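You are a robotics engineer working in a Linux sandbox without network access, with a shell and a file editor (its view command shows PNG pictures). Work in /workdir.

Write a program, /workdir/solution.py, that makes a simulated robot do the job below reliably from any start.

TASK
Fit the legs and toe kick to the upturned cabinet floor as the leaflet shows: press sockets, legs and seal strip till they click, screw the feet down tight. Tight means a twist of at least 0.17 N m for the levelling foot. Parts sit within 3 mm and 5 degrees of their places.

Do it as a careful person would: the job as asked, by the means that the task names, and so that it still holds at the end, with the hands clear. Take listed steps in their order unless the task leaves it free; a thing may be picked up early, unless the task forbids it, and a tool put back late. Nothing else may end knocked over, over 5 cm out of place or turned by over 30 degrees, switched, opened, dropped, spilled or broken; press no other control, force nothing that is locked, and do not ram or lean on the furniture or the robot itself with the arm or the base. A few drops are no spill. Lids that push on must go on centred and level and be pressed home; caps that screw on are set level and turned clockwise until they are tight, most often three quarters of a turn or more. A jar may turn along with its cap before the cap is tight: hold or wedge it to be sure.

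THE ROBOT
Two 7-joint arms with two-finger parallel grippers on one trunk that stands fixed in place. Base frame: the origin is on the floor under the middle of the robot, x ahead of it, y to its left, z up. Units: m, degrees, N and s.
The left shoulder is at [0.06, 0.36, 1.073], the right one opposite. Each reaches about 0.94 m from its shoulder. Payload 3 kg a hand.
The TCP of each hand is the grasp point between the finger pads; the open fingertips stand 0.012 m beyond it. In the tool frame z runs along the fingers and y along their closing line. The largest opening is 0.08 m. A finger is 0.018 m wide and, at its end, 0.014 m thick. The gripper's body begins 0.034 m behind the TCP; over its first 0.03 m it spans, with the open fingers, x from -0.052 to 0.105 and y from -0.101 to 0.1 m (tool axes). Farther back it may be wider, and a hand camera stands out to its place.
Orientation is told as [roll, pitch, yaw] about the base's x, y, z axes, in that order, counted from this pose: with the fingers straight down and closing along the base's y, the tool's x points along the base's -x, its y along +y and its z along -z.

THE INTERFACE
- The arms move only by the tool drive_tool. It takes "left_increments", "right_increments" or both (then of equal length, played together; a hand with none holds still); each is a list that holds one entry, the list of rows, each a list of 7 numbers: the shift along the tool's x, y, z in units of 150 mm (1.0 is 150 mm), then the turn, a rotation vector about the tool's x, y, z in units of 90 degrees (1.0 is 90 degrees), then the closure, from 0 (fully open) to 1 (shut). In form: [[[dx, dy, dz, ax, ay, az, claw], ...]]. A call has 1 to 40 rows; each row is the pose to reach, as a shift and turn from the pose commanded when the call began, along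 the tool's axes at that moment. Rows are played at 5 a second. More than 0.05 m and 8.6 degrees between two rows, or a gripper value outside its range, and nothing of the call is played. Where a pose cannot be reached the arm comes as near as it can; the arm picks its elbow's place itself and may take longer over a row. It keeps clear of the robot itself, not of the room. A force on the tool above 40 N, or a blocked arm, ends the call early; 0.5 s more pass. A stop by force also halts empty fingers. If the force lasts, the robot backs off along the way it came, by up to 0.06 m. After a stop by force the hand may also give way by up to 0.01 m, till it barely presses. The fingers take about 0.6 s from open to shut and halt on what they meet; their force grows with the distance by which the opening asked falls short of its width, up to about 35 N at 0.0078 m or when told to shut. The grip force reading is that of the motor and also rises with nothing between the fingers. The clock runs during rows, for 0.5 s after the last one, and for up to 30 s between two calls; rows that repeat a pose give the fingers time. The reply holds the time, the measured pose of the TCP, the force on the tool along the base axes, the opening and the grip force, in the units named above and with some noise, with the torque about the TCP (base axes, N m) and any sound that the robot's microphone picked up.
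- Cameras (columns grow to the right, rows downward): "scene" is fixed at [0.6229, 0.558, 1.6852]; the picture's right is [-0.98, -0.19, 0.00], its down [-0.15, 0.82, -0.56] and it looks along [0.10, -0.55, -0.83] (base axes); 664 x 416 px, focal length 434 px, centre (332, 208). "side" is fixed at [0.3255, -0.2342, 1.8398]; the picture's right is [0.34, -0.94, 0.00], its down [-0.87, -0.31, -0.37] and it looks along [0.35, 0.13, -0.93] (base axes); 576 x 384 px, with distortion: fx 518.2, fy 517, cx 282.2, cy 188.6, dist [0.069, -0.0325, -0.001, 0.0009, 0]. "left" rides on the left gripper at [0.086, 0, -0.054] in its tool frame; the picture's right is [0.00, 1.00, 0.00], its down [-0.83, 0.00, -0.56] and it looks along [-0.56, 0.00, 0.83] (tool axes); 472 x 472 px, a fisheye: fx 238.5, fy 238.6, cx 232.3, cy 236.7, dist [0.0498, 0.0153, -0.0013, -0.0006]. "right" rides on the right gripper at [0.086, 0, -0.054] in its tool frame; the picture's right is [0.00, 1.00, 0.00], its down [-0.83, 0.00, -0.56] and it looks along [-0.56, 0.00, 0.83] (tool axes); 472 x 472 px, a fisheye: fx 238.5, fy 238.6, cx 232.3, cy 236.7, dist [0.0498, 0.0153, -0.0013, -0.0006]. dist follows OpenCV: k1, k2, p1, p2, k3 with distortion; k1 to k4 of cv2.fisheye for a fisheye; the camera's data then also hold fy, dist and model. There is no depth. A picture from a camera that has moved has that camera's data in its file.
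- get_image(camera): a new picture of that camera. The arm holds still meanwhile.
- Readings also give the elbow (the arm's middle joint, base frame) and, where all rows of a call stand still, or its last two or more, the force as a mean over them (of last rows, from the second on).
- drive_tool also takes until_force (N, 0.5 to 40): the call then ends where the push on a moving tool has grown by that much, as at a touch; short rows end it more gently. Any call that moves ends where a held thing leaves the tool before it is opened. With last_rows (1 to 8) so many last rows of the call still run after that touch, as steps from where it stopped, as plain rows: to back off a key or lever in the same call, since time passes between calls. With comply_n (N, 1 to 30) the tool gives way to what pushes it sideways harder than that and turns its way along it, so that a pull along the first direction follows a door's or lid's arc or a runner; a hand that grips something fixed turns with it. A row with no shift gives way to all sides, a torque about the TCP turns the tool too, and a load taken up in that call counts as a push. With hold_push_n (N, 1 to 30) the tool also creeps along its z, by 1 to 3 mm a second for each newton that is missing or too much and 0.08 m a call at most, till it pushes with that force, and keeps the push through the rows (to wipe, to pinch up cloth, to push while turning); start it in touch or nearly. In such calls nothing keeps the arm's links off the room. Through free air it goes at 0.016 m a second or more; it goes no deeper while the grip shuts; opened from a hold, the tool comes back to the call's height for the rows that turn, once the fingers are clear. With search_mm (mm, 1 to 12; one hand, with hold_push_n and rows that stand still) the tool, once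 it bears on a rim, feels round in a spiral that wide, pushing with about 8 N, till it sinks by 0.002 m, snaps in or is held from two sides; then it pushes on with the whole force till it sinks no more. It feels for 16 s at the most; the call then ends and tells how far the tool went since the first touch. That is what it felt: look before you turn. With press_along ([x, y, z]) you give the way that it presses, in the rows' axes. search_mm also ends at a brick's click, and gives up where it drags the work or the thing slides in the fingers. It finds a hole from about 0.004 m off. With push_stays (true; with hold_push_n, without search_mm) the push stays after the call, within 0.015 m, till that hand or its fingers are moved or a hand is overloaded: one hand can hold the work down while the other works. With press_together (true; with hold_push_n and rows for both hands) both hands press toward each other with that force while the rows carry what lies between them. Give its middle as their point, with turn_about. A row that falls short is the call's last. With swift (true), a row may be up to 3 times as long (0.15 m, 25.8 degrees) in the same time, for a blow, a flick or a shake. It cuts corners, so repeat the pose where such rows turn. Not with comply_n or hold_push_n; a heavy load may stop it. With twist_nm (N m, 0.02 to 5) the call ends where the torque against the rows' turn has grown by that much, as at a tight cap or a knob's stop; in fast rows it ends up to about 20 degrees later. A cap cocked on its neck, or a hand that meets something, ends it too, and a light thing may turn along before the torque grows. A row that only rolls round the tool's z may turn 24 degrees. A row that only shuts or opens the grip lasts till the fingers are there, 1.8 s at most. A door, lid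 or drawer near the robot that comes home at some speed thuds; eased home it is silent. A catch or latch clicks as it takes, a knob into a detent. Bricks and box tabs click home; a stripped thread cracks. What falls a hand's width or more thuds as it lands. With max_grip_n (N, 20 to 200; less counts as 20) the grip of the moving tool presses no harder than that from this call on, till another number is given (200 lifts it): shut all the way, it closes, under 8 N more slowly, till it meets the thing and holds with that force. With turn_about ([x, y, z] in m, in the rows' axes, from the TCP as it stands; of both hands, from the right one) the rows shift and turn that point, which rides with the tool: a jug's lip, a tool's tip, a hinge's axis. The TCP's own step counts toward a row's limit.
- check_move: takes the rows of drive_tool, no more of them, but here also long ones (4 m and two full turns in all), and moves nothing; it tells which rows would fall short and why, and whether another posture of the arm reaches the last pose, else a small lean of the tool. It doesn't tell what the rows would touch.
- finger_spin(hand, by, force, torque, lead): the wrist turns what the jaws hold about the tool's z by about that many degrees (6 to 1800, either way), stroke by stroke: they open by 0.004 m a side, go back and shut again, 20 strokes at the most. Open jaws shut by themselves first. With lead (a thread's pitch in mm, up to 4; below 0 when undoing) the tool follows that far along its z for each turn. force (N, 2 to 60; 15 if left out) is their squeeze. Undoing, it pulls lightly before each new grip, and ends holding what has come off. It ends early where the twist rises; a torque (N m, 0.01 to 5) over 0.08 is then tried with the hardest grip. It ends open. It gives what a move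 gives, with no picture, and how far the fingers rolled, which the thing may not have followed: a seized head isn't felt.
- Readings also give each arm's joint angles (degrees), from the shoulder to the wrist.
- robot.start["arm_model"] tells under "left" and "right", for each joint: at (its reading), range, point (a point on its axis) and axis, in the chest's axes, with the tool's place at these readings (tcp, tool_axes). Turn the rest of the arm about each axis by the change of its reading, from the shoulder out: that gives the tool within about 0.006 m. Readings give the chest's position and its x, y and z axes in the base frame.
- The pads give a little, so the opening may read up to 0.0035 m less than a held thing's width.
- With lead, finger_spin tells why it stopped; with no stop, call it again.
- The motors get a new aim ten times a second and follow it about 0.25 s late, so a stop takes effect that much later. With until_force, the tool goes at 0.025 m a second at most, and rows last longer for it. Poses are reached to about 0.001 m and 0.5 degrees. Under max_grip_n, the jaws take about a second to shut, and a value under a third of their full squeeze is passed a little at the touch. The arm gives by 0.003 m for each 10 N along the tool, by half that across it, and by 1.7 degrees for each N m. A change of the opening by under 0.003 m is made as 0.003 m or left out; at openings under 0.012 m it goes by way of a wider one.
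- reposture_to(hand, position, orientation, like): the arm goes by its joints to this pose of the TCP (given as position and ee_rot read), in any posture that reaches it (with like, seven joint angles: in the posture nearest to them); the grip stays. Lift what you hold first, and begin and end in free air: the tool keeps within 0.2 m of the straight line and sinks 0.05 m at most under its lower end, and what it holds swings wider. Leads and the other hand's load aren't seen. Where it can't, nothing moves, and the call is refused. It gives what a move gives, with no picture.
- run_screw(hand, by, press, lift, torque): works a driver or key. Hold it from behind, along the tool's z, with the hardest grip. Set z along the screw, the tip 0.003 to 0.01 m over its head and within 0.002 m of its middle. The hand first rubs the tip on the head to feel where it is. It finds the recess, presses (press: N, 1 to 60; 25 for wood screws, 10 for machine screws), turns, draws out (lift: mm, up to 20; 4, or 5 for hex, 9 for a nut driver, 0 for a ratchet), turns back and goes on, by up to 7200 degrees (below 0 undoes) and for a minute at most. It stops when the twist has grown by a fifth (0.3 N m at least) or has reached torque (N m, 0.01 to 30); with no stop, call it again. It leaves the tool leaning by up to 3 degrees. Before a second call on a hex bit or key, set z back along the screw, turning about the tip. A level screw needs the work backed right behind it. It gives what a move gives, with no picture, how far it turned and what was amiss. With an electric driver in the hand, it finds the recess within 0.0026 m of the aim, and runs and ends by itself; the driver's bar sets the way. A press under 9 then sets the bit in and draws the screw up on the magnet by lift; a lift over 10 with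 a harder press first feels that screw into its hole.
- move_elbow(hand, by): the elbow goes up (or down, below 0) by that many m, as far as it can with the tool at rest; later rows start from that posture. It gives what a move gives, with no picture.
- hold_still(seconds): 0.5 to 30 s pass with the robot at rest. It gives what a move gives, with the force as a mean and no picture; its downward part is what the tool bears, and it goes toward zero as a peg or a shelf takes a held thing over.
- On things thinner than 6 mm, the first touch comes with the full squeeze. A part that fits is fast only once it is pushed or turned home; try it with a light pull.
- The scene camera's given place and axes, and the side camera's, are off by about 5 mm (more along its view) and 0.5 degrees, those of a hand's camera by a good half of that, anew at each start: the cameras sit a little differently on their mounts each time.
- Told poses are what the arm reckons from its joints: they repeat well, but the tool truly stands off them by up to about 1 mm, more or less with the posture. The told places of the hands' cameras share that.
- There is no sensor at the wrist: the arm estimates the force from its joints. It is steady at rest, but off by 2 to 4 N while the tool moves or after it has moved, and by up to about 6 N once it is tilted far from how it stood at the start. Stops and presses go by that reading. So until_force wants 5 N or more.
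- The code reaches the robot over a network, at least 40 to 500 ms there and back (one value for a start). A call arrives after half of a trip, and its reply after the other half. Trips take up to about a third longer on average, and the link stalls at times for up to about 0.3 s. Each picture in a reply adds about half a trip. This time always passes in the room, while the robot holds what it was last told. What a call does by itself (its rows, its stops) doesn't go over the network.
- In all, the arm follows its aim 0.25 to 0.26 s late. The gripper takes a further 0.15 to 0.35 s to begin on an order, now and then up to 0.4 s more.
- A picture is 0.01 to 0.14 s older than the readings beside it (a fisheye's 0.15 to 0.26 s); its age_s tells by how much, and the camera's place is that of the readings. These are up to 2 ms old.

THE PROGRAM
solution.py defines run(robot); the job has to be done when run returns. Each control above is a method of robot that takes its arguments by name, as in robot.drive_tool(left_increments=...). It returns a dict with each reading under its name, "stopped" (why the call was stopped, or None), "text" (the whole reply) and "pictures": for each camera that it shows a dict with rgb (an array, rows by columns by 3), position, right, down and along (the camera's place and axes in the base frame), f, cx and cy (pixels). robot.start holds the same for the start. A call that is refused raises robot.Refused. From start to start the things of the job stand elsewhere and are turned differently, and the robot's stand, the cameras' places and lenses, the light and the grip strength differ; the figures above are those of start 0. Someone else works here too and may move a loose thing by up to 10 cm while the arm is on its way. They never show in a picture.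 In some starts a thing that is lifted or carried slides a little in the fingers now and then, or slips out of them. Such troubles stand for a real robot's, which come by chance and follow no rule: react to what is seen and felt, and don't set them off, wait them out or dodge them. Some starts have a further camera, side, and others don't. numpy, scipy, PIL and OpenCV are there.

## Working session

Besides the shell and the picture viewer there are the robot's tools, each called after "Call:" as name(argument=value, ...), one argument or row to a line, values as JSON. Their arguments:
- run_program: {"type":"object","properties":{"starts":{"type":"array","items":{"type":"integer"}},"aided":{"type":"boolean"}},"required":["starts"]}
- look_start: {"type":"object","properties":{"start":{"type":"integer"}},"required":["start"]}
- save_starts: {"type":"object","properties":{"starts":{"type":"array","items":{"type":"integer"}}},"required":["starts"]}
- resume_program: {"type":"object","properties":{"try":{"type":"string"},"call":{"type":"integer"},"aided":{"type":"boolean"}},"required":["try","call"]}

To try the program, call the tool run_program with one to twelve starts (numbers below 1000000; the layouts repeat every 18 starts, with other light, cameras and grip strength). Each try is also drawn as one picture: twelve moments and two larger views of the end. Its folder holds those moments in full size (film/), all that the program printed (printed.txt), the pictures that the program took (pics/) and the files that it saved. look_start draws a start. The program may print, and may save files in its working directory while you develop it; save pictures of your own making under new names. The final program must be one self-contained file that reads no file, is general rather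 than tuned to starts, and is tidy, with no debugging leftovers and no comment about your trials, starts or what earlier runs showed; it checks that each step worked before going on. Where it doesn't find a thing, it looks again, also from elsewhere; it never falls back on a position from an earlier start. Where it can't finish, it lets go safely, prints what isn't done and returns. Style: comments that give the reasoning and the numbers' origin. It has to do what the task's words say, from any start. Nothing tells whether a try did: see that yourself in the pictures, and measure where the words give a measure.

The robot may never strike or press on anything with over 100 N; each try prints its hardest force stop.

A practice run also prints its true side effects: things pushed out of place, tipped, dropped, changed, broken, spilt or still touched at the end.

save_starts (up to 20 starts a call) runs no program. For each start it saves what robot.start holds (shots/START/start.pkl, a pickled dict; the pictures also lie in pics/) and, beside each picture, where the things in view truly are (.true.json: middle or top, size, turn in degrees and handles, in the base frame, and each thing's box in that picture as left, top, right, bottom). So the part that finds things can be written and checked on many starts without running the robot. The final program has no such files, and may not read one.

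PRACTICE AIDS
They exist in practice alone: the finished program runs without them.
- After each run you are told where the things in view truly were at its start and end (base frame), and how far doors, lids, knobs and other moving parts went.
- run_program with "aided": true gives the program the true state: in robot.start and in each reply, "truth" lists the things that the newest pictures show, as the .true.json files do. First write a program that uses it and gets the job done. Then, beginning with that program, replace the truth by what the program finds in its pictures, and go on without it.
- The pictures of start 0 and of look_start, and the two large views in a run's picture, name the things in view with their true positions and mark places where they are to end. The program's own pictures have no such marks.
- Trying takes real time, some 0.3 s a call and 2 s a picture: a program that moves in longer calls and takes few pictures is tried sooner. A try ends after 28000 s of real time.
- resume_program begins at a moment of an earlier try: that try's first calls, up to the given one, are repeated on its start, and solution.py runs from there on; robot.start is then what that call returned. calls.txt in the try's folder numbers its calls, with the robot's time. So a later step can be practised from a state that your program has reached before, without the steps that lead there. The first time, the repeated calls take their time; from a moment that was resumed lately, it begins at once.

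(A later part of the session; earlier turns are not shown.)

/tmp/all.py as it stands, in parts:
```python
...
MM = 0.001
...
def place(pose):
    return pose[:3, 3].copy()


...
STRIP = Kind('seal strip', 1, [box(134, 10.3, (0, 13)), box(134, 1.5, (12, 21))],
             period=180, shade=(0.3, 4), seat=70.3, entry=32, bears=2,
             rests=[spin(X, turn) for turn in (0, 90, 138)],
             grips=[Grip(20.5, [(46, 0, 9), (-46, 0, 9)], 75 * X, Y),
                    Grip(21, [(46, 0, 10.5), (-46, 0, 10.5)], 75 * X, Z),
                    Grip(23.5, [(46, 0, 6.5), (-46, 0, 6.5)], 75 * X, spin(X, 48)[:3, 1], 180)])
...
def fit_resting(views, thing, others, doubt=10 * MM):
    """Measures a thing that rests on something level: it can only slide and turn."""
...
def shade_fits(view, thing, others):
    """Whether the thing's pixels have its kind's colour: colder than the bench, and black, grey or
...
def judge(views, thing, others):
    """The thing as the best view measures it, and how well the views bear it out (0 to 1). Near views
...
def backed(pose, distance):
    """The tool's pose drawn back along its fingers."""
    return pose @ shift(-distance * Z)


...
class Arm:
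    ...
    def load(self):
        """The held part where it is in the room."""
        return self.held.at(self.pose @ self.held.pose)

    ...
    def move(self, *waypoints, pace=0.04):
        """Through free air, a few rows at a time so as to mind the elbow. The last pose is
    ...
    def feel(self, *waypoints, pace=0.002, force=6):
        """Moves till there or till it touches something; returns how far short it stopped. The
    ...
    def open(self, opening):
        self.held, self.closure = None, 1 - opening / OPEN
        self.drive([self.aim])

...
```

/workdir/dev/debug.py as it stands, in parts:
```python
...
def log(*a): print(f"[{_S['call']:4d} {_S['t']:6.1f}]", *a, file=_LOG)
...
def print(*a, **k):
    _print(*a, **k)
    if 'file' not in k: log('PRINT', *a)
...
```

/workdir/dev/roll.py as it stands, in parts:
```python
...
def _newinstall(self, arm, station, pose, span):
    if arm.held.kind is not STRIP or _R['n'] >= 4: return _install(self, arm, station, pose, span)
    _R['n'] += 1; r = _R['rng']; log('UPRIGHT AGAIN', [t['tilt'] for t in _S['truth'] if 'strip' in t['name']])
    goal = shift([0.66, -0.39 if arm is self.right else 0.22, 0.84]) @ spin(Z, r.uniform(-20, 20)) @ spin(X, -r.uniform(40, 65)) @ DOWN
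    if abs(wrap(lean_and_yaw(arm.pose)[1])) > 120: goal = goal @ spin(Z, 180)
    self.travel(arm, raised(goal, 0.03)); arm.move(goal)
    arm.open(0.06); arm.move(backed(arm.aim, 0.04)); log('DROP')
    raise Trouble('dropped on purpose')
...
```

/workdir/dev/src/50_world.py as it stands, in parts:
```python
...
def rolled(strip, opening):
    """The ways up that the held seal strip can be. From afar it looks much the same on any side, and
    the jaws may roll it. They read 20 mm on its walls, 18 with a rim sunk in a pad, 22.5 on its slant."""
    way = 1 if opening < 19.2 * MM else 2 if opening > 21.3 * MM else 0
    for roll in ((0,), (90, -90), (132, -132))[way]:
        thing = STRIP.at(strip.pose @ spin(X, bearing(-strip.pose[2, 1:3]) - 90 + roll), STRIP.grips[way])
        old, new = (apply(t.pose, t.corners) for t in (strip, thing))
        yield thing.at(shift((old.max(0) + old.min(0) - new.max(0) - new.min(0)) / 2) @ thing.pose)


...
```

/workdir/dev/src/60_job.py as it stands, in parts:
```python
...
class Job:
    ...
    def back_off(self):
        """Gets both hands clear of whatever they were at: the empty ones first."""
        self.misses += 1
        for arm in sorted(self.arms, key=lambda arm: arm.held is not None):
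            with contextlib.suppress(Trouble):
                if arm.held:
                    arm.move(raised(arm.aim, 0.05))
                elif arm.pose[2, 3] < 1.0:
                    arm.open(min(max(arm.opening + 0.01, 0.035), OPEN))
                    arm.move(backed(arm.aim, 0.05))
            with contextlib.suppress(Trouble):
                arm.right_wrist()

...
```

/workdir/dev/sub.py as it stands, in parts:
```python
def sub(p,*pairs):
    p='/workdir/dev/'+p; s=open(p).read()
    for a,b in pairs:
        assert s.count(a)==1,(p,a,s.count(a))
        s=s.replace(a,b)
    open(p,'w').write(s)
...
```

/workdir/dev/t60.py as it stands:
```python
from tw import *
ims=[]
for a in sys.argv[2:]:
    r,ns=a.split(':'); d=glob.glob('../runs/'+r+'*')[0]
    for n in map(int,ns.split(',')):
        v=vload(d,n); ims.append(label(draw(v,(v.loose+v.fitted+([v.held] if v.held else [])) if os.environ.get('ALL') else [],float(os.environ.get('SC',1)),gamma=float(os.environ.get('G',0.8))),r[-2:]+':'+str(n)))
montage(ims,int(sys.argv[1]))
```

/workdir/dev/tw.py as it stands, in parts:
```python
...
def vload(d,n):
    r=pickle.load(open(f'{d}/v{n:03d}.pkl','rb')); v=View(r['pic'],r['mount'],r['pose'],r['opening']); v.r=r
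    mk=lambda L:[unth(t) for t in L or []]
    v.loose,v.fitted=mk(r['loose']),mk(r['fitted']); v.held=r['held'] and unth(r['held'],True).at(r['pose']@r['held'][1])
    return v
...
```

```bash
cd /workdir/dev; W=200 ./C 052 670 681 | cut -c1-150 | head -16; cat > t77.py <<'E'
from tw import *
d='../runs/052_start61'
for n in (87,106):
    v=vload(d,n); print(n,v.r['call'],pp(v.r['pose']) if 'pp' in dir() else place(v.r['pose']))
    s=[t for t in v.loose if t.kind is STRIP][0]
    t,f=fit_resting([v],s,[]); print(s.centre,t.centre,f.seen,f.support,f.spread*1000,shade_fits(v,t,[]),judge([v],s,[])[1])
E
python3 t77.py; SC=1 python3 t60.py 2 052:87,106
```

```text
[ 670 1200.0] look 68 right HELD r seal strip err(tool) [ 0. -0.8 0.9] tilt 0 vs 0 yaw -0
[ 670 1200.0] hold 68 seal strip moved [0. 0. 0.1] 0.1 sup 0.99
[ 670 1200.0] BELIEF o 20.0 tilt 0 g0 [0]
[ 670 1200.0] ADVANCE seal strip None
[ 670 1200.0] UPRIGHT AGAIN [0]
[ 671 1202.1] . r 6 [ 637.6 -419.9 808. ] [-32.0, 1.3, 1.8] F [-1.2, -0.7, -0.9] T [-0.14, -0.24, 0.19] o 0.02 40.7 J [ 36 39 -37 119 -18 33 19] Ey -0
[ 672 1203.3] . r move_elbow {'hand': 'right', 'by': 0.3} [ 637.5 -419.8 808. ] [-31.8, 1.2, 1.8] F [-0.4, -0.7, -1.7] T [-0.24, -0.01, 0.15] o 0.02 4
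[ 673 1205.3] . r 7 [ 659.8 -389.5 870.4] [-64.0, -0.2, 0.8] F [-0.8, -1.3, 1.0] T [0.12, 0.23, 0.12] o 0.02 41.4 J [ 36 40 -27 106 -50 66 46] Ey -0.2
[ 674 1206.4] . r move_elbow {'hand': 'right', 'by': 0.3} [ 659.4 -390.2 870.2] [-63.9, -0.2, 0.7] F [-0.9, -1.0, 1.1] T [0.12, 0.09, 0.13] o 0.02 40.
[ 675 1207.5] . r 3 [ 659.9 -389.6 839.5] [-63.6, 0.1, 0.7] F [-1.0, 0.2, 0.6] T [-0.29, 0.02, 0.18] o 0.02 41.3 J [ 27 42 -16 104 -56 68 50] Ey -0.26
[ 676 1208.7] . r 1 [ 659.9 -389.7 839.6] [-63.6, 0.1, 0.7] F [-1.0, 0.2, 0.9] T [-0.29, 0.0, 0.18] o 0.0601 0.0 J [ 27 42 -16 104 -56 68 50] Ey -0.26
[ 677 1209.9] . r 3 [ 659.5 -353.9 857.9] [-63.6, 0.1, 0.7] F [-0.9, 0.6, -1.6] T [-0.46, -0.01, 0.1] o 0.0601 0.1 J [ 29 41 -15 103 -54 72 49] Ey -0.
[ 677 1209.9] DROP
[ 677 1209.9] PRINT Trouble: dropped on purpose.
[ 677 1209.9] > back_off
[ 678 1210.9] . r 1 [ 659.6 -354. 857.9] [-63.6, 0.1, 0.7] F [-0.8, 0.6, -1.7] T [-0.45, -0.01, 0.1] o 0.07 0.1 J [ 29 41 -15 103 -54 72 49] Ey -0.25 
87 771 [ 0.75 -0.42  0.87]
[ 0.71 -0.45  0.73] [ 0.72 -0.45  0.73] 0.8659217877094972 0.4751831 [  1.72   0.79   0.     0.     0.   108.17] True 0.0
106 869 [ 0.66 -0.43  0.88]
[ 0.71 -0.42  0.75] [ 0.7  -0.42  0.75] 1.0 0.15083799 [  0.53   0.4    0.     0.     0.   201.25] False 0.09804468601942062
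```

View /workdir/v/a.png

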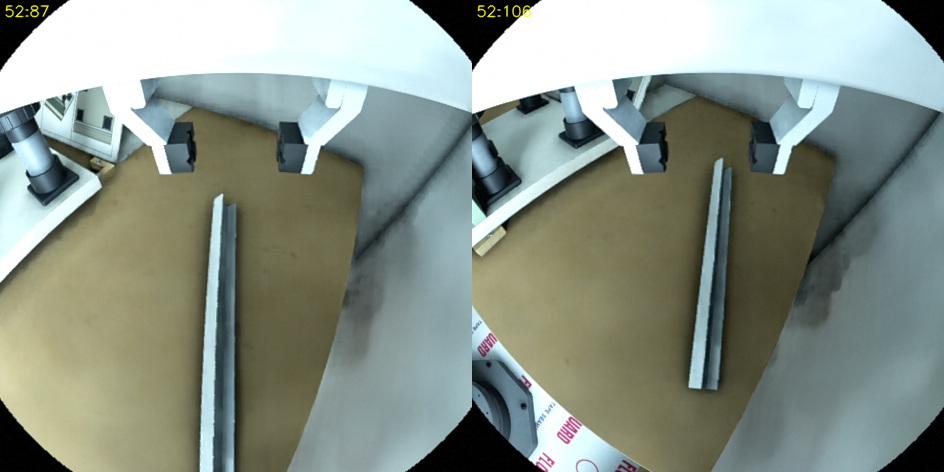

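```bash
cd /workdir/dev; python3 - <<'E'
import pickle,glob,collections,re
import numpy as np
H=collections.defaultdict(list)
for d in sorted(glob.glob('../runs/0[345]*')):
    try: L=open(d+'/log.txt').read()
    except: continue
    for m in re.finditer(r'look (\d+) (\w+)\s+HELD (\w) seal strip',L):
        if m[2][0]!=m[3]: continue
        try: r=pickle.load(open(f'{d}/v{int(m[1]):03d}.pkl','rb'))
        except: continue
        t=[x for x in r['truth'] if 'strip' in x['name']][0]
        lean=np.degrees(np.arccos(-r['pose'][2,2]))
        if lean<25: H[int(round(t['tilt']/45))*45].append(round(r['opening']*1000,1))
for k,v in sorted(H.items()): print(k,len(v),sorted(collections.Counter(v).items()))
E
```

```text
0 168 [(19.8, 6), (19.9, 14), (20.0, 67), (20.1, 21), (20.2, 55), (20.3, 5)]
90 3 [(11.8, 1), (17.6, 1), (18.0, 1)]
135 9 [(9.5, 1), (21.1, 3), (21.3, 1), (22.0, 2), (22.7, 1), (22.9, 1)]
```

```bash
cd /workdir/dev; python3 - <<'E'
from sub import sub
sub('src/50_world.py',
("""They read 20 mm on its walls, 18 with a rim sunk in a pad, 22.5 on its slant.""","""They read 20 mm on its walls, 18 with a rim sunk in a pad, 21 to 23 aslant."""),
("2 if opening > 21.3 * MM","2 if opening > 20.7 * MM"))
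sub('src/60_job.py',
("""                    arm.move(backed(arm.aim, 0.05))
            with""","""                    arm.feel(backed(arm.aim, 0.05), pace=0.005, force=7)
            with"""))
E
sed -i 's/0.66, -0.39 if arm is self.right else 0.22, 0.84/0.66, -0.45 if arm is self.right else 0.22, 0.84/; s/r.uniform(40, 65)/r.uniform(40, 55)/' roll.py; ./build.sh
```

```text
2373 ../solution.py
```

Call:
run_program(
  starts=[79,80,81,82,83,84,85,86,87,88,89,90],
  aided=true,
)

```text
start 79: the program ran to its end; ended at 1401 s after 701 calls; force stops 0; side effects: none; picture: runs/053_start79/film.png
truly, at the start (base frame, m): toe kick board middle [0.72, -0.403, 0.76], turned 2.0 degrees; leg socket middle [0.608, 0.094, 0.74], turned 176.0 degrees; leg socket middle [0.862, 0.374, 0.74], turned -59.0 degrees; leg socket middle [0.721, 0.099, 0.74], turned -88.0 degrees; leg socket middle [0.651, 0.32, 0.74], turned 153.0 degrees; cabinet leg middle [0.755, 0.205, 0.736], turned -135.0 degrees; cabinet leg middle [0.658, 0.186, 0.736], turned -17.0 degrees; cabinet leg middle [0.726, 0.322, 0.736], turned 83.0 degrees; cabinet leg middle [0.559, 0.224, 0.736], turned -3.0 degrees; levelling foot middle [0.537, -0.309, 0.736], turned 40.0 degrees; levelling foot middle [0.663, -0.292, 0.736], turned -3.0 degrees; levelling foot middle [0.731, -0.271, 0.736], turned 178.0 degrees; levelling foot middle [0.911, -0.275, 0.736], turned -113.0 degrees; floor seal strip middle [0.661, -0.475, 0.73], turned -176.0 degrees; door plank middle [0.655, 0.428, 0.732], turned 0.0 degrees; cabinet floor panel middle [0.688, -0.085, 0.729], turned -90.0 degrees
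truly, at the end (base frame, m): toe kick board middle [0.63, -0.086, 0.778], turned -90.0 degrees; leg socket middle [0.773, -0.181, 0.748], turned 90.0 degrees; leg socket middle [0.643, -0.181, 0.748], turned -90.0 degrees; leg socket middle [0.773, 0.009, 0.748], turned -90.0 degrees; leg socket middle [0.643, 0.009, 0.748], turned 90.0 degrees; cabinet leg middle [0.643, 0.009, 0.783], turned 75.0 degrees; cabinet leg middle [0.773, -0.181, 0.783], turned 60.0 degrees; cabinet leg middle [0.643, -0.181, 0.783], turned 60.0 degrees; cabinet leg middle [0.773, 0.009, 0.783], turned -61.0 degrees; levelling foot middle [0.773, 0.009, 0.824], turned 69.0 degrees; levelling foot middle [0.773, -0.181, 0.824], turned -168.0 degrees; levelling foot middle [0.643, 0.009, 0.824], turned -77.0 degrees; levelling foot middle [0.643, -0.181, 0.824], turned -8.0 degrees; floor seal strip middle [0.605, -0.086, 0.818], turned -90.0 degrees; door plank middle [0.655, 0.578, 0.732], turned 0.0 degrees; door plank middle [0.655, 0.503, 0.732], turned 0.0 degrees
All parts are fitted.

start 80: the program ran to its end; ended at 1632 s after 788 calls; force stops 0; side effects: none; picture: runs/053_start80/film.png
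truly, at the start (base frame, m): toe kick board middle [0.68, -0.393, 0.76], turned -178.0 degrees; leg socket middle [0.816, 0.348, 0.74], turned -81.0 degrees; leg socket middle [0.701, 0.274, 0.74], turned -105.0 degrees; leg socket middle [0.55, 0.223, 0.74], turned 177.0 degrees; leg socket middle [0.785, 0.196, 0.74], turned -160.0 degrees; cabinet leg middle [0.93, 0.313, 0.736], turned -72.0 degrees; cabinet leg middle [0.59, 0.335, 0.736], turned 153.0 degrees; cabinet leg middle [0.567, 0.161, 0.736], turned 143.0 degrees; cabinet leg middle [0.672, 0.167, 0.736], turned -98.0 degrees; levelling foot middle [0.577, -0.301, 0.736], turned 92.0 degrees; levelling foot middle [0.671, -0.309, 0.736], turned -104.0 degrees; levelling foot middle [0.76, -0.301, 0.736], turned -112.0 degrees; levelling foot middle [0.862, -0.305, 0.736], turned 176.0 degrees; floor seal strip middle [0.699, -0.484, 0.73], turned 7.0 degrees; cabinet floor panel middle [0.688, -0.085, 0.729], turned -90.0 degrees; door plank middle [0.655, 0.428, 0.732], turned 0.0 degrees
truly, at the end (base frame, m): toe kick board middle [0.629, -0.086, 0.778], turned -90.0 degrees; leg socket middle [0.643, -0.181, 0.748], turned -90.0 degrees; leg socket middle [0.773, 0.009, 0.748], turned -90.0 degrees; leg socket middle [0.773, -0.181, 0.748], turned 180.0 degrees; leg socket middle [0.643, 0.009, 0.748], turned 180.0 degrees; cabinet leg middle [0.643, -0.181, 0.783], turned 86.0 degrees; cabinet leg middle [0.643, 0.009, 0.783], turned 165.0 degrees; cabinet leg middle [0.773, 0.009, 0.783], turned -44.0 degrees; cabinet leg middle [0.773, -0.181, 0.783], turned 60.0 degrees; levelling foot middle [0.773, -0.181, 0.824], turned -147.0 degrees; levelling foot middle [0.643, 0.009, 0.824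], turned 17.0 degrees; levelling foot middle [0.773, 0.009, 0.824], turned -81.0 degrees; levelling foot middle [0.643, -0.181, 0.824], turned -34.0 degrees; floor seal strip middle [0.604, -0.086, 0.819], turned 90.0 degrees; door plank middle [0.655, 0.578, 0.732], turned 0.0 degrees; door plank middle [0.655, 0.503, 0.732], turned 0.0 degrees
Trouble: the leg is not where it was.
All parts are fitted.

start 81: the program ran to its end; ended at 1508 s after 754 calls; force stops 0; side effects: none; picture: runs/053_start81/film.png
truly, at the start (base frame, m): toe kick board middle [0.695, -0.394, 0.76], turned -178.0 degrees; leg socket middle [0.568, 0.125, 0.74], turned 178.0 degrees; leg socket middle [0.606, 0.356, 0.74], turned -10.0 degrees; leg socket middle [0.805, 0.375, 0.74], turned 102.0 degrees; leg socket middle [0.786, 0.248, 0.74], turned -164.0 degrees; cabinet leg middle [0.784, 0.142, 0.736], turned -46.0 degrees; cabinet leg middle [0.579, 0.253, 0.736], turned -100.0 degrees; cabinet leg middle [0.659, 0.111, 0.736], turned -130.0 degrees; cabinet leg middle [0.68, 0.222, 0.736], turned -83.0 degrees; levelling foot middle [0.56, -0.284, 0.736], turned -70.0 degrees; levelling foot middle [0.647, -0.278, 0.736], turned 50.0 degrees; levelling foot middle [0.744, -0.301, 0.736], turned -114.0 degrees; levelling foot middle [0.884, -0.345, 0.736], turned -39.0 degrees; floor seal strip middle [0.707, -0.47, 0.73], turned 1.0 degrees; cabinet floor panel middle [0.688, -0.085, 0.729], turned -90.0 degrees; door plank middle [0.655, 0.428, 0.732], turned 0.0 degrees
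truly, at the end (base frame, m): toe kick board middle [0.629, -0.086, 0.778], turned -90.0 degrees; leg socket middle [0.772, 0.009, 0.748], turned -180.0 degrees; leg socket middle [0.642, -0.181, 0.748], turned -90.0 degrees; leg socket middle [0.772, -0.181, 0.748], turned 0.0 degrees; leg socket middle [0.642, 0.009, 0.748], turned -180.0 degrees; cabinet leg middle [0.772, 0.009, 0.783], turned -138.0 degrees; cabinet leg middle [0.642, 0.009, 0.783], turned 75.0 degrees; cabinet leg middle [0.642, -0.181, 0.783], turned 60.0 degrees; cabinet leg middle [0.772, -0.181, 0.783], turned 75.0 degrees; levelling foot middle [0.772, -0.181, 0.824], turned 35.0 degrees; levelling foot middle [0.642, 0.009, 0.824], turned 155.0 degrees; levelling foot middle [0.772, 0.009, 0.824], turned 50.0 degrees; levelling foot middle [0.642, -0.181, 0.824], turned 111.0 degrees; floor seal strip middle [0.604, -0.086, 0.818], turned 90.0 degrees; door plank middle [0.655, 0.578, 0.732], turned 0.0 degrees; door plank middle [0.655, 0.503, 0.732], turned 0.0 degrees
Trouble: the socket slipped out of the left hand.
Trouble: the socket slipped out of the right hand.
Trouble: the leg slipped out of the left hand.
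Trouble: the right hand met something on its way to the seal strip.
All parts are fitted.

start 82: the program ran to its end; ended at 1557 s after 724 calls; force stops 0; side effects: none; picture: runs/053_start82/film.png
truly, at the start (base frame, m): toe kick board middle [0.682, -0.394, 0.76], turned 178.0 degrees; leg socket middle [0.684, 0.332, 0.74], turned 15.0 degrees; leg socket middle [0.758, 0.195, 0.74], turned -103.0 degrees; leg socket middle [0.615, 0.221, 0.74], turned 15.0 degrees; leg socket middle [0.583, 0.129, 0.74], turned 42.0 degrees; cabinet leg middle [0.577, 0.346, 0.736], turned 132.0 degrees; cabinet leg middle [0.55, 0.221, 0.736], turned 103.0 degrees; cabinet leg middle [0.822, 0.306, 0.736], turned 132.0 degrees; cabinet leg middle [0.933, 0.234, 0.736], turned -3.0 degrees; levelling foot middle [0.586, -0.291, 0.736], turned 50.0 degrees; levelling foot middle [0.681, -0.268, 0.736], turned -90.0 degrees; levelling foot middle [0.779, -0.28, 0.736], turned -80.0 degrees; levelling foot middle [0.913, -0.359, 0.736], turned 57.0 degrees; floor seal strip middle [0.772, -0.478, 0.73], turned -3.0 degrees; cabinet floor panel middle [0.688, -0.085, 0.729], turned -90.0 degrees; door plank middle [0.655, 0.428, 0.732], turned 0.0 degrees
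truly, at the end (base frame, m): toe kick board middle [0.63, -0.085, 0.778], turned -90.0 degrees; leg socket middle [0.643, -0.181, 0.748], turned -90.0 degrees; leg socket middle [0.643, 0.009, 0.748], turned -90.0 degrees; leg socket middle [0.773, -0.181, 0.748], turned -1.0 degrees; leg socket middle [0.773, 0.009, 0.748], turned 90.0 degrees; cabinet leg middle [0.773, -0.181, 0.783], turned 165.0 degrees; cabinet leg middle [0.773, 0.009, 0.783], turned -61.0 degrees; cabinet leg middle [0.643, 0.009, 0.783], turned -86.0 degrees; cabinet leg middle [0.643, -0.181, 0.783], turned 91.0 degrees; levelling foot middle [0.773, -0.181, 0.824], turned 171.0 degrees; levelling foot middle [0.643, 0.009, 0.824], turned 0.0 degrees; levelling foot middle [0.773, 0.009, 0.824], turned 85.0 degrees; levelling foot middle [0.643, -0.181, 0.824], turned -151.0 degrees; floor seal strip middle [0.605, -0.085, 0.818], turned 90.0 degrees; door plank middle [0.655, 0.578, 0.732], turned 0.0 degrees; door plank middle [0.655, 0.503, 0.732], turned 0.0 degrees
All parts are fitted.

start 83: the program ran to its end; ended at 1446 s after 749 calls; force stops 0; side effects: none; picture: runs/053_start83/film.png
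truly, at the start (base frame, m): toe kick board middle [0.695, -0.375, 0.76], turned -178.0 degrees; leg socket middle [0.673, 0.2, 0.74], turned 136.0 degrees; leg socket middle [0.606, 0.108, 0.74], turned 35.0 degrees; leg socket middle [0.735, 0.355, 0.74], turned 120.0 degrees; leg socket middle [0.779, 0.198, 0.74], turned 171.0 degrees; cabinet leg middle [0.771, 0.115, 0.736], turned 149.0 degrees; cabinet leg middle [0.786, 0.284, 0.736], turned 112.0 degrees; cabinet leg middle [0.612, 0.288, 0.736], turned -41.0 degrees; cabinet leg middle [0.93, 0.254, 0.736], turned -77.0 degrees; levelling foot middle [0.579, -0.279, 0.736], turned -4.0 degrees; levelling foot middle [0.658, -0.262, 0.736], turned -91.0 degrees; levelling foot middle [0.737, -0.265, 0.736], turned 84.0 degrees; levelling foot middle [0.917, -0.318, 0.736], turned 7.0 degrees; floor seal strip middle [0.745, -0.463, 0.73], turned 10.0 degrees; cabinet floor panel middle [0.688, -0.085, 0.729], turned -90.0 degrees; door plank middle [0.655, 0.428, 0.732], turned 0.0 degrees
truly, at the end (base frame, m): toe kick board middle [0.629, -0.086, 0.778], turned -90.0 degrees; leg socket middle [0.773, 0.009, 0.748], turned -180.0 degrees; leg socket middle [0.772, -0.181, 0.748], turned 0.0 degrees; leg socket middle [0.642, -0.181, 0.748], turned 0.0 degrees; leg socket middle [0.643, 0.009, 0.748], turned -180.0 degrees; cabinet leg middle [0.772, -0.181, 0.783], turned 44.0 degrees; cabinet leg middle [0.643, 0.009, 0.783], turned -179.0 degrees; cabinet leg middle [0.773, 0.009, 0.783], turned 45.0 degrees; cabinet leg middle [0.642, -0.181, 0.783], turned -2.0 degrees; levelling foot middle [0.773, 0.009, 0.824], turned 10.0 degrees; levelling foot middle [0.772, -0.181, 0.824], turned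 -44.0 degrees; levelling foot middle [0.643, 0.009, 0.824], turned -171.0 degrees; levelling foot middle [0.642, -0.181, 0.824], turned 127.0 degrees; floor seal strip middle [0.604, -0.086, 0.819], turned 90.0 degrees; door plank middle [0.655, 0.578, 0.732], turned 0.0 degrees; door plank middle [0.655, 0.503, 0.732], turned 0.0 degrees
Trouble: there is less room round the leg than it seemed.
Trouble: the leg slipped out of the left hand.
All parts are fitted.

start 84: the program ran to its end; ended at 1403 s after 762 calls; force stops 0; side effects: none; picture: runs/053_start84/film.png
truly, at the start (base frame, m): toe kick board middle [0.681, -0.391, 0.76], turned 179.0 degrees; leg socket middle [0.647, 0.094, 0.74], turned 95.0 degrees; leg socket middle [0.701, 0.345, 0.74], turned -172.0 degrees; leg socket middle [0.904, 0.231, 0.74], turned 75.0 degrees; leg socket middle [0.583, 0.184, 0.74], turned -41.0 degrees; cabinet leg middle [0.719, 0.145, 0.736], turned 76.0 degrees; cabinet leg middle [0.74, 0.225, 0.736], turned -14.0 degrees; cabinet leg middle [0.817, 0.258, 0.736], turned -62.0 degrees; cabinet leg middle [0.832, 0.378, 0.736], turned -45.0 degrees; levelling foot middle [0.586, -0.295, 0.736], turned 32.0 degrees; levelling foot middle [0.667, -0.289, 0.736], turned -86.0 degrees; levelling foot middle [0.913, -0.345, 0.736], turned 98.0 degrees; levelling foot middle [0.773, -0.274, 0.736], turned 98.0 degrees; floor seal strip middle [0.686, -0.467, 0.73], turned -6.0 degrees; door plank middle [0.655, 0.428, 0.732], turned 0.0 degrees; door plank middle [0.655, 0.503, 0.732], turned 0.0 degrees
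truly, at the end (base frame, m): toe kick board middle [0.629, -0.085, 0.778], turned -90.0 degrees; leg socket middle [0.772, 0.011, 0.748], turned -180.0 degrees; leg socket middle [0.642, 0.011, 0.748], turned 180.0 degrees; leg socket middle [0.642, -0.179, 0.748], turned 90.0 degrees; leg socket middle [0.772, -0.179, 0.748], turned -90.0 degrees; cabinet leg middle [0.642, 0.011, 0.783], turned 76.0 degrees; cabinet leg middle [0.642, -0.179, 0.783], turned 60.0 degrees; cabinet leg middle [0.772, 0.011, 0.783], turned 46.0 degrees; cabinet leg middle [0.772, -0.179, 0.783], turned 60.0 degrees; levelling foot middle [0.772, -0.179, 0.824], turned 153.0 degrees; levelling foot middle [0.642, 0.011, 0.824], turned 24.0 degrees; levelling foot middle [0.642, -0.179, 0.824], turned -9.0 degrees; levelling foot middle [0.772, 0.011, 0.824], turned -98.0 degrees; floor seal strip middle [0.604, -0.085, 0.819], turned 90.0 degrees; door plank middle [0.655, 0.578, 0.732], turned 0.0 degrees; door plank middle [0.655, 0.503, 0.732], turned 0.0 degrees
Trouble: the socket is not where it was.
All parts are fitted.

start 85: the program ran to its end; ended at 1399 s after 717 calls; force stops 0; side effects: none; picture: runs/053_start85/film.png
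truly, at the start (base frame, m): toe kick board middle [0.693, -0.401, 0.76], turned -175.0 degrees; leg socket middle [0.758, 0.143, 0.74], turned -165.0 degrees; leg socket middle [0.586, 0.119, 0.74], turned 83.0 degrees; leg socket middle [0.707, 0.345, 0.74], turned 164.0 degrees; leg socket middle [0.566, 0.216, 0.74], turned 173.0 degrees; cabinet leg middle [0.665, 0.109, 0.736], turned 104.0 degrees; cabinet leg middle [0.67, 0.242, 0.736], turned 50.0 degrees; cabinet leg middle [0.792, 0.31, 0.736], turned 64.0 degrees; cabinet leg middle [0.935, 0.294, 0.736], turned 67.0 degrees; levelling foot middle [0.595, -0.29, 0.736], turned -98.0 degrees; levelling foot middle [0.673, -0.299, 0.736], turned -85.0 degrees; levelling foot middle [0.756, -0.292, 0.736], turned -67.0 degrees; levelling foot middle [0.884, -0.381, 0.736], turned -136.0 degrees; floor seal strip middle [0.704, -0.489, 0.73], turned -174.0 degrees; door plank middle [0.655, 0.428, 0.732], turned 0.0 degrees; cabinet floor panel middle [0.688, -0.085, 0.729], turned -90.0 degrees
truly, at the end (base frame, m): toe kick board middle [0.629, -0.087, 0.778], turned -90.0 degrees; leg socket middle [0.642, 0.009, 0.748], turned 180.0 degrees; leg socket middle [0.772, -0.181, 0.748], turned 0.0 degrees; leg socket middle [0.642, -0.181, 0.748], turned 180.0 degrees; leg socket middle [0.772, 0.009, 0.748], turned -180.0 degrees; cabinet leg middle [0.772, 0.009, 0.783], turned -60.0 degrees; cabinet leg middle [0.772, -0.181, 0.783], turned 60.0 degrees; cabinet leg middle [0.642, 0.009, 0.783], turned 75.0 degrees; cabinet leg middle [0.642, -0.181, 0.783], turned 124.0 degrees; levelling foot middle [0.772, -0.181, 0.824], turned 22.0 degrees; levelling foot middle [0.642, 0.009, 0.824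], turned 21.0 degrees; levelling foot middle [0.772, 0.009, 0.824], turned 98.0 degrees; levelling foot middle [0.642, -0.181, 0.824], turned 30.0 degrees; floor seal strip middle [0.604, -0.087, 0.819], turned -90.0 degrees; door plank middle [0.655, 0.578, 0.732], turned 0.0 degrees; door plank middle [0.655, 0.503, 0.732], turned 0.0 degrees
All parts are fitted.

start 86: the program ran to its end; ended at 1468 s after 705 calls; force stops 0; side effects: none; picture: runs/053_start86/film.png
truly, at the start (base frame, m): toe kick board middle [0.697, -0.388, 0.76], turned 178.0 degrees; leg socket middle [0.583, 0.318, 0.74], turned 115.0 degrees; leg socket middle [0.713, 0.202, 0.74], turned -43.0 degrees; leg socket middle [0.542, 0.105, 0.74], turned 178.0 degrees; leg socket middle [0.746, 0.112, 0.74], turned 82.0 degrees; cabinet leg middle [0.644, 0.109, 0.736], turned 128.0 degrees; cabinet leg middle [0.7, 0.305, 0.736], turned 58.0 degrees; cabinet leg middle [0.539, 0.19, 0.736], turned 94.0 degrees; cabinet leg middle [0.921, 0.32, 0.736], turned -88.0 degrees; levelling foot middle [0.569, -0.305, 0.736], turned -95.0 degrees; levelling foot middle [0.697, -0.29, 0.736], turned -89.0 degrees; levelling foot middle [0.912, -0.31, 0.736], turned 94.0 degrees; levelling foot middle [0.819, -0.285, 0.736], turned 156.0 degrees; floor seal strip middle [0.761, -0.48, 0.73], turned 3.0 degrees; cabinet floor panel middle [0.688, -0.085, 0.729], turned -90.0 degrees; door plank middle [0.655, 0.428, 0.732], turned 0.0 degrees
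truly, at the end (base frame, m): toe kick board middle [0.629, -0.086, 0.778], turned -90.0 degrees; leg socket middle [0.643, 0.01, 0.748], turned 90.0 degrees; leg socket middle [0.773, 0.009, 0.748], turned 0.0 degrees; leg socket middle [0.772, -0.181, 0.748], turned 90.0 degrees; leg socket middle [0.642, -0.18, 0.748], turned 90.0 degrees; cabinet leg middle [0.643, 0.01, 0.783], turned -75.0 degrees; cabinet leg middle [0.772, -0.181, 0.783], turned 60.0 degrees; cabinet leg middle [0.773, 0.009, 0.783], turned -60.0 degrees; cabinet leg middle [0.642, -0.18, 0.783], turned 21.0 degrees; levelling foot middle [0.773, 0.009, 0.824], turned 70.0 degrees; levelling foot middle [0.772, -0.181, 0.824], turned 2.0 degrees; levelling foot middle [0.642, -0.18, 0.824], turned -146.0 degrees; levelling foot middle [0.643, 0.009, 0.824], turned -103.0 degrees; floor seal strip middle [0.604, -0.086, 0.819], turned 90.0 degrees; door plank middle [0.655, 0.578, 0.732], turned 0.0 degrees; door plank middle [0.655, 0.503, 0.732], turned 0.0 degrees
Trouble: the toe kick slipped out of the right hand.
All parts are fitted.

start 87: the program ran to its end; ended at 1529 s after 765 calls; force stops 0; side effects: none; picture: runs/053_start87/film.png
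truly, at the start (base frame, m): toe kick board middle [0.671, -0.373, 0.76], turned -4.0 degrees; leg socket middle [0.736, 0.217, 0.74], turned -74.0 degrees; leg socket middle [0.698, 0.106, 0.74], turned 43.0 degrees; leg socket middle [0.551, 0.088, 0.74], turned 87.0 degrees; leg socket middle [0.601, 0.257, 0.74], turned 32.0 degrees; cabinet leg middle [0.889, 0.267, 0.736], turned 174.0 degrees; cabinet leg middle [0.797, 0.363, 0.736], turned -76.0 degrees; cabinet leg middle [0.571, 0.167, 0.736], turned -138.0 degrees; cabinet leg middle [0.774, 0.095, 0.736], turned 148.0 degrees; levelling foot middle [0.567, -0.276, 0.736], turned -91.0 degrees; levelling foot middle [0.668, -0.285, 0.736], turned -104.0 degrees; levelling foot middle [0.777, -0.274, 0.736], turned -97.0 degrees; levelling foot middle [0.854, -0.377, 0.736], turned 73.0 degrees; floor seal strip middle [0.739, -0.484, 0.73], turned 0.0 degrees; cabinet floor panel middle [0.688, -0.085, 0.729], turned -90.0 degrees; door plank middle [0.655, 0.428, 0.732], turned 0.0 degrees
truly, at the end (base frame, m): toe kick board middle [0.63, -0.086, 0.778], turned -90.0 degrees; leg socket middle [0.643, 0.01, 0.748], turned -90.0 degrees; leg socket middle [0.642, -0.18, 0.748], turned 90.0 degrees; leg socket middle [0.772, -0.181, 0.748], turned 0.0 degrees; leg socket middle [0.773, 0.009, 0.748], turned 90.0 degrees; cabinet leg middle [0.642, -0.18, 0.783], turned 49.0 degrees; cabinet leg middle [0.773, 0.009, 0.783], turned 49.0 degrees; cabinet leg middle [0.772, -0.181, 0.783], turned 60.0 degrees; cabinet leg middle [0.643, 0.01, 0.783], turned -86.0 degrees; levelling foot middle [0.643, 0.01, 0.824], turned 29.0 degrees; levelling foot middle [0.772, -0.181, 0.824], turned -14.0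 degrees; levelling foot middle [0.773, 0.009, 0.824], turned 69.0 degrees; levelling foot middle [0.642, -0.18, 0.824], turned -107.0 degrees; floor seal strip middle [0.604, -0.086, 0.819], turned 90.0 degrees; door plank middle [0.655, 0.578, 0.732], turned 0.0 degrees; door plank middle [0.655, 0.503, 0.732], turned 0.0 degrees
Trouble: the socket slipped out of the right hand.
Trouble: the right hand met something on its way to the seal strip.
All parts are fitted.

start 88: the program ran to its end; ended at 1379 s after 701 calls; force stops 0; side effects: none; picture: runs/053_start88/film.png
truly, at the start (base frame, m): toe kick board middle [0.668, -0.37, 0.76], turned -179.0 degrees; leg socket middle [0.628, 0.126, 0.74], turned -88.0 degrees; leg socket middle [0.59, 0.276, 0.74], turned -32.0 degrees; leg socket middle [0.757, 0.231, 0.74], turned 65.0 degrees; leg socket middle [0.757, 0.139, 0.74], turned -104.0 degrees; cabinet leg middle [0.834, 0.338, 0.736], turned -8.0 degrees; cabinet leg middle [0.667, 0.212, 0.736], turned 89.0 degrees; cabinet leg middle [0.851, 0.234, 0.736], turned 175.0 degrees; cabinet leg middle [0.543, 0.153, 0.736], turned 66.0 degrees; levelling foot middle [0.578, -0.279, 0.736], turned -177.0 degrees; levelling foot middle [0.669, -0.282, 0.736], turned -87.0 degrees; levelling foot middle [0.815, -0.288, 0.736], turned -82.0 degrees; levelling foot middle [0.902, -0.325, 0.736], turned 30.0 degrees; floor seal strip middle [0.678, -0.441, 0.73], turned 1.0 degrees; door plank middle [0.655, 0.428, 0.732], turned 0.0 degrees; cabinet floor panel middle [0.688, -0.085, 0.729], turned -90.0 degrees
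truly, at the end (base frame, m): toe kick board middle [0.63, -0.087, 0.778], turned -90.0 degrees; leg socket middle [0.773, -0.181, 0.748], turned -90.0 degrees; leg socket middle [0.643, -0.181, 0.748], turned 0.0 degrees; leg socket middle [0.773, 0.009, 0.748], turned 90.0 degrees; leg socket middle [0.643, 0.009, 0.748], turned -90.0 degrees; cabinet leg middle [0.773, -0.181, 0.783], turned 60.0 degrees; cabinet leg middle [0.643, 0.009, 0.783], turned 103.0 degrees; cabinet leg middle [0.643, -0.181, 0.783], turned 60.0 degrees; cabinet leg middle [0.773, 0.009, 0.783], turned -60.0 degrees; levelling foot middle [0.643, 0.009, 0.824], turned -102.0 degrees; levelling foot middle [0.773, -0.181, 0.824], turned 3.0 degrees; levelling foot middle [0.773, 0.009, 0.824], turned 38.0 degrees; levelling foot middle [0.643, -0.181, 0.824], turned 150.0 degrees; floor seal strip middle [0.605, -0.087, 0.818], turned 90.0 degrees; door plank middle [0.655, 0.578, 0.732], turned 0.0 degrees; door plank middle [0.655, 0.503, 0.732], turned 0.0 degrees
Trouble: the leg is not where it was.
All parts are fitted.

start 89: the program ran to its end; ended at 1335 s after 696 calls; force stops 0; side effects: none; picture: runs/053_start89/film.png
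truly, at the start (base frame, m): toe kick board middle [0.833, -0.386, 0.76], turned 175.0 degrees; leg socket middle [0.611, 0.124, 0.74], turned -36.0 degrees; leg socket middle [0.598, 0.295, 0.74], turned 69.0 degrees; leg socket middle [0.766, 0.126, 0.74], turned -98.0 degrees; leg socket middle [0.675, 0.209, 0.74], turned -79.0 degrees; cabinet leg middle [0.773, 0.222, 0.736], turned 156.0 degrees; cabinet leg middle [0.897, 0.264, 0.736], turned 32.0 degrees; cabinet leg middle [0.741, 0.365, 0.736], turned 164.0 degrees; cabinet leg middle [0.825, 0.326, 0.736], turned -85.0 degrees; levelling foot middle [0.64, -0.357, 0.736], turned 92.0 degrees; levelling foot middle [0.636, -0.269, 0.736], turned -87.0 degrees; levelling foot middle [0.862, -0.286, 0.736], turned 9.0 degrees; levelling foot middle [0.582, -0.435, 0.736], turned -57.0 degrees; floor seal strip middle [0.81, -0.493, 0.73], turned 171.0 degrees; cabinet floor panel middle [0.688, -0.085, 0.729], turned -90.0 degrees; cabinet leg leaflet middle [0.934, -0.02, 0.853], turned -91.0 degrees
truly, at the end (base frame, m): toe kick board middle [0.629, -0.086, 0.778], turned -90.0 degrees; leg socket middle [0.772, -0.181, 0.748], turned -90.0 degrees; leg socket middle [0.772, 0.009, 0.748], turned 90.0 degrees; leg socket middle [0.642, -0.181, 0.748], turned -90.0 degrees; leg socket middle [0.642, 0.009, 0.748], turned -90.0 degrees; cabinet leg middle [0.772, 0.009, 0.783], turned 30.0 degrees; cabinet leg middle [0.642, -0.181, 0.783], turned 58.0 degrees; cabinet leg middle [0.772, -0.181, 0.783], turned 60.0 degrees; cabinet leg middle [0.642, 0.009, 0.783], turned 76.0 degrees; levelling foot middle [0.772, 0.009, 0.824], turned -104.0 degrees; levelling foot middle [0.642, 0.009,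 0.824], turned 18.0 degrees; levelling foot middle [0.642, -0.181, 0.824], turned 129.0 degrees; levelling foot middle [0.772, -0.181, 0.824], turned 79.0 degrees; floor seal strip middle [0.604, -0.086, 0.819], turned -90.0 degrees; door plank middle [0.655, 0.578, 0.732], turned 0.0 degrees; door plank middle [0.655, 0.503, 0.732], turned 0.0 degrees
All parts are fitted.

start 90: the program ran to its end; ended at 1504 s after 733 calls; force stops 0; side effects: none; picture: runs/053_start90/film.png
truly, at the start (base frame, m): toe kick board middle [0.692, -0.389, 0.76], turned 180.0 degrees; leg socket middle [0.612, 0.118, 0.74], turned 137.0 degrees; leg socket middle [0.781, 0.343, 0.74], turned -28.0 degrees; leg socket middle [0.708, 0.124, 0.74], turned 65.0 degrees; leg socket middle [0.925, 0.328, 0.74], turned -129.0 degrees; cabinet leg middle [0.706, 0.285, 0.736], turned -97.0 degrees; cabinet leg middle [0.811, 0.249, 0.736], turned 162.0 degrees; cabinet leg middle [0.917, 0.25, 0.736], turned 176.0 degrees; cabinet leg middle [0.606, 0.234, 0.736], turned 99.0 degrees; levelling foot middle [0.583, -0.266, 0.736], turned -176.0 degrees; levelling foot middle [0.652, -0.294, 0.736], turned -93.0 degrees; levelling foot middle [0.784, -0.295, 0.736], turned 34.0 degrees; levelling foot middle [0.891, -0.347, 0.736], turned -23.0 degrees; floor seal strip middle [0.7, -0.488, 0.73], turned 171.0 degrees; door plank middle [0.655, 0.428, 0.732], turned 0.0 degrees; cabinet floor panel middle [0.688, -0.085, 0.729], turned -90.0 degrees
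truly, at the end (base frame, m): toe kick board middle [0.629, -0.085, 0.778], turned -90.0 degrees; leg socket middle [0.772, 0.009, 0.748], turned 180.0 degrees; leg socket middle [0.642, 0.009, 0.748], turned -90.0 degrees; leg socket middle [0.772, -0.181, 0.748], turned 90.0 degrees; leg socket middle [0.642, -0.181, 0.748], turned 90.0 degrees; cabinet leg middle [0.772, 0.009, 0.783], turned 45.0 degrees; cabinet leg middle [0.772, -0.181, 0.783], turned 60.0 degrees; cabinet leg middle [0.642, -0.181, 0.783], turned 118.0 degrees; cabinet leg middle [0.642, 0.009, 0.783], turned -117.0 degrees; levelling foot middle [0.642, 0.009, 0.824], turned 80.0 degrees; levelling foot middle [0.772, -0.181, 0.824], turned -48.0 degrees; levelling foot middle [0.772, 0.009, 0.824], turned -161.0 degrees; levelling foot middle [0.642, -0.181, 0.824], turned 127.0 degrees; floor seal strip middle [0.604, -0.085, 0.819], turned -90.0 degrees; door plank middle [0.655, 0.578, 0.732], turned 0.0 degrees; door plank middle [0.655, 0.503, 0.732], turned 0.0 degrees
Trouble: the right hand did not get hold of the leg.
All parts are fitted.
```

```bash
cd /workdir/dev; cp -r src src_053; W=210 ./T 053_start81 "met something" 9 4 | head -40; W=210 ./T 053_start87 "met something" 9 4 | head -40
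```

```text
--- 053_start81 719
[ 710 1407.0] . r 1 [ 641.7 -180.6 839.2] [0.0, 0.1, 103.9] F [-0.4, -0.5, -0.2] o 0.064 0.1 
[ 710 1407.0] stroke 255 proud 1.2 twist 0.47
[ 711 1408.5] . r 4 [ 641.3 -180.2 898.7] [-0.1, 0.1, 103.9] F [-0.5, 1.2, -0.4] o 0.064 0.0 
[ 712 1408.5] look 79 right 
[ 712 1408.5] fit sight_foot [79] 1 step [-0.04 -0.36 -4.4 0. 0. 0. ] seen 1.00 sup 0.84
[ 712 1408.5] ADVANCE seal strip None
[ 712 1408.5] found 
[ 712 1408.5] > choose_grasp list function None
[ 712 1408.5] < choose_grasp Grasp(right seal strip@[ 707.3 -470. 730.8] g0 [ 661.29 -470.56 734.3 ] lean [0. 0.] yaw 0.7 cost 12) 0.3s 
[ 712 1408.5] > take Grasp(right seal strip@[ 707.3 -470. 730.8] g0 [ 661.29 -470.56 734.3 ] lean [0. 0.] yaw 0.7 cost 12)
[ 713 1412.0] . r 6 [ 648.1 -271.4 892.6] [0.0, -0.2, 71.4] F [-0.8, 1.7, 0.1] o 0.0344 0.1 
[ 714 1413.9] . r 6 [ 654.2 -379.4 880. ] [-0.2, 0.1, 32.7] F [0.2, 0.2, 1.2] o 0.0344 0.2 
[ 715 1416.0] . r 7 [ 661.1 -471. 864.6] [0.0, 0.2, 0.8] F [-0.7, 0.3, 1.6] o 0.0344 0.1 
[ 716 1416.0] look 80 right 
[ 717 1418.3] . r 6 [ 660.7 -470.4 779.7] [0.0, 0.2, 0.8] F [-0.7, 0.8, 0.8] o 0.0344 0.1 
[ 718 1421.0] . r 10 {'until_force': 7} [ 661. -470.7 745.2] [0.1, 0.2, 0.8] F [-1.4, 0.5, 2.0] o 0.0344 0.0 STOP  10 (right hand): touch
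[ 719 1422.1] . r 3 {'until_force': 7} [ 661.1 -470.6 745.2] [-0.2, -0.1, 0.8] F [-1.9, 0.1, 2.3] o 0.0344 0.0 STOP  3 (right hand): touch
[ 719 1422.1] PRINT Trouble: the right hand met something on its way to the seal strip.
[ 719 1422.1] > back_off
[ 720 1423.4] . r 1 [ 661.1 -470.6 745.3] [-0.2, -0.1, 0.8] F [-1.9, 0.1, 0.6] o 0.0444 0.0 
[ 721 1426.1] . r 10 {'until_force': 7} [ 660.1 -470.4 794.8] [-0.2, -0.1, 0.8] F [-0.6, 0.3, -0.8] o 0.0444 0.1 
[ 721 1426.1] ADVANCE seal strip None
[ 721 1426.1] > survey right [686.25 -86.21 738.3 ] lean [0. 0.] yaw 179.9 tuple
[ 722 1428.1] . r 6 [ 655.7 -408.6 988.9] [-0.1, 8.2, 0.0] F [0.1, 1.1, 0.4] o 0.0444 0.1 
[ 723 1429.4] . r 3 [ 655.9 -396.1 988.1] [0.0, 9.7, 0.0] F [-0.2, 0.8, 2.0] o 0.0444 0.0 
--- 053_start87 730
[ 721 1430.6] . r 5 [ 643. -180.6 898.1] [-0.1, 0.2, 106.2] F [0.3, -0.9, -1.0] o 0.0645 0.1 
[ 722 1430.6] look 72 right 
[ 722 1430.6] fit sight_foot [72] 1 step [ 0.32 -0.51 -4.46 0. 0. 0. ] seen 1.00 sup 0.70
[ 722 1430.6] ADVANCE seal strip None
[ 722 1430.6] found 
[ 722 1430.6] > choose_grasp list function None
[ 722 1430.6] < choose_grasp Grasp(right seal strip@[ 740.1 -484.3 730.7] g0 [ 694.07 -484.46 734.2 ] lean [0. 0.] yaw 0.2 cost 12) 0.3s 
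[ 722 1430.6] > take Grasp(right seal strip@[ 740.1 -484.3 730.7] g0 [ 694.07 -484.46 734.2 ] lean [0. 0.] yaw 0.2 cost 12)
[ 723 1434.6] . r 6 [ 656.8 -264.9 892.7] [-0.1, 0.0, 76.8] F [0.9, 1.5, -1.1] o 0.0345 0.1 
[ 724 1436.5] . r 6 [ 673.9 -366.2 881.4] [0.2, -0.1, 41.4] F [0.3, 1.7, -1.5] o 0.0345 0.2 
[ 725 1438.4] . r 6 [ 690.9 -467.3 869.4] [0.0, 0.0, 5.8] F [1.3, 1.3, -0.5] o 0.0345 0.1 
[ 726 1439.7] . r 3 [ 693.9 -484.9 864.7] [-0.1, -0.1, 0.2] F [0.5, 0.9, -0.5] o 0.0345 0.1 
[ 727 1439.7] look 73 right 
[ 728 1442.0] . r 6 [ 692.8 -484. 778.9] [-0.1, -0.1, 0.2] F [-0.3, 0.0, -0.6] o 0.0345 0.1 
[ 729 1444.1] . r 9 {'until_force': 7} [ 693.3 -484.6 753.1] [-0.2, -0.1, 0.2] F [0.7, 0.3, 0.6] o 0.0345 0.2 STOP  7 (right hand): touch
[ 730 1445.3] . r 4 {'until_force': 7} [ 693.7 -484.6 752.8] [-0.2, -0.1, 0.2] F [0.8, 1.2, 0.6] o 0.0343 0.0 STOP  3 (right hand): touch
[ 730 1445.3] PRINT Trouble: the right hand met something on its way to the seal strip.
[ 730 1445.3] > back_off
[ 731 1447.0] . r 1 [ 692.3 -484.3 752.9] [-0.2, -0.1, 0.2] F [1.9, 0.9, 0.0] o 0.0444 0.0 
[ 732 1449.7] . r 10 {'until_force': 7} [ 693.1 -484. 802.6] [-0.2, -0.1, 0.2] F [1.0, 0.0, -1.5] o 0.0444 0.1 
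[ 732 1449.7] ADVANCE seal strip None
[ 732 1449.7] > survey right [686.08 -85.6 738.2 ] lean [0. 0.] yaw 180.0 tuple
[ 733 1451.6] . r 6 [ 662.1 -411.3 988.3] [0.2, 8.6, 0.0] F [1.1, -1.5, -1.5] o 0.0444 0.0 
[ 734 1453.0] . r 3 [ 656.4 -396.4 988.3] [0.3, 10.2, 0.0] F [1.0, -0.6, -1.3] o 0.0444 0.1 
```

```bash
cd /workdir/dev; W=210 ./T 053_start90 "did not get hold" 8 3 | head -40
```

```text
--- 053_start90 273
[ 265 506.6] . r 1 [ 773.3 -181.9 797.6] [0.6, 0.2, 59.8] F [-1.0, -0.5, 0.0] o 0.046 0.1 
[ 266 508.1] . r 4 [ 773.6 -181.4 857.7] [0.6, 0.2, 59.8] F [-0.5, -1.7, -0.9] o 0.046 0.1 
[ 266 508.1] ADVANCE leg 2
[ 266 508.1] found 
[ 266 508.1] > choose_grasp list function 2
[ 266 508.1] < choose_grasp Grasp(right leg90@[605.9 235.5 736.1] g1 [609.45 214.13 739.79] lean [9.86 1.64] yaw 99.5 cost 28) 2.3s 
[ 266 508.1] > take Grasp(right leg90@[605.9 235.5 736.1] g1 [609.45 214.13 739.79] lean [9.86 1.64] yaw 99.5 cost 28)
[ 267 512.6] . r 6 [719.1 -51.4 848.2] [1.7, -2.7, 73.2] F [-1.3, -0.5, -0.5] o 0.046 0.2 
[ 268 514.6] . r 6 [651.8 108.3 817.8] [1.3, -7.1, 89.1] F [-1.0, -2.1, -1.3] o 0.046 0.0 
[ 269 516.3] . r 5 [611.9 204. 798. ] [0.1, -9.9, 99.4] F [-1.5, -0.9, 0.7] o 0.046 0.1 
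[ 270 516.3] look 41 right 
[ 271 518.0] . r 2 [610.9 205.4 783.7] [0.1, -9.9, 99.4] F [-0.2, -1.9, -0.3] o 0.046 0.1 
[ 272 520.6] . r 9 {'until_force': 7} [609.6 213. 739.7] [0.1, -9.9, 99.4] F [-0.4, -2.4, 1.2] o 0.046 0.0 
[ 273 522.4] . r 2 {'max_grip_n': 200} [609.7 212.9 739.8] [0.0, -9.9, 99.4] F [-0.4, -2.4, 1.1] o 0.0 33.2 
[ 273 522.4] PRINT Trouble: the right hand did not get hold of the leg.
[ 273 522.4] > back_off
[ 274 523.8] . r 1 [609.7 212.9 739.8] [0.1, -9.9, 99.4] F [-0.5, -2.4, 1.2] o 0.035 0.1 
[ 275 526.7] . r 11 {'until_force': 7} [611.3 204.3 788.9] [0.0, -9.9, 99.4] F [-1.6, -0.7, -1.6] o 0.035 0.1 
[ 275 526.7] ADVANCE leg 2
[ 275 526.7] > survey left [687.27 -86.07 738. ] lean [0. 0.] yaw -180.0 tuple
[ 276 528.9] . r 6 [618.8 27.5 868.9] [3.4, -6.7, 71.5] F [-0.1, -1.3, -0.3] o 0.035 0.0 
```

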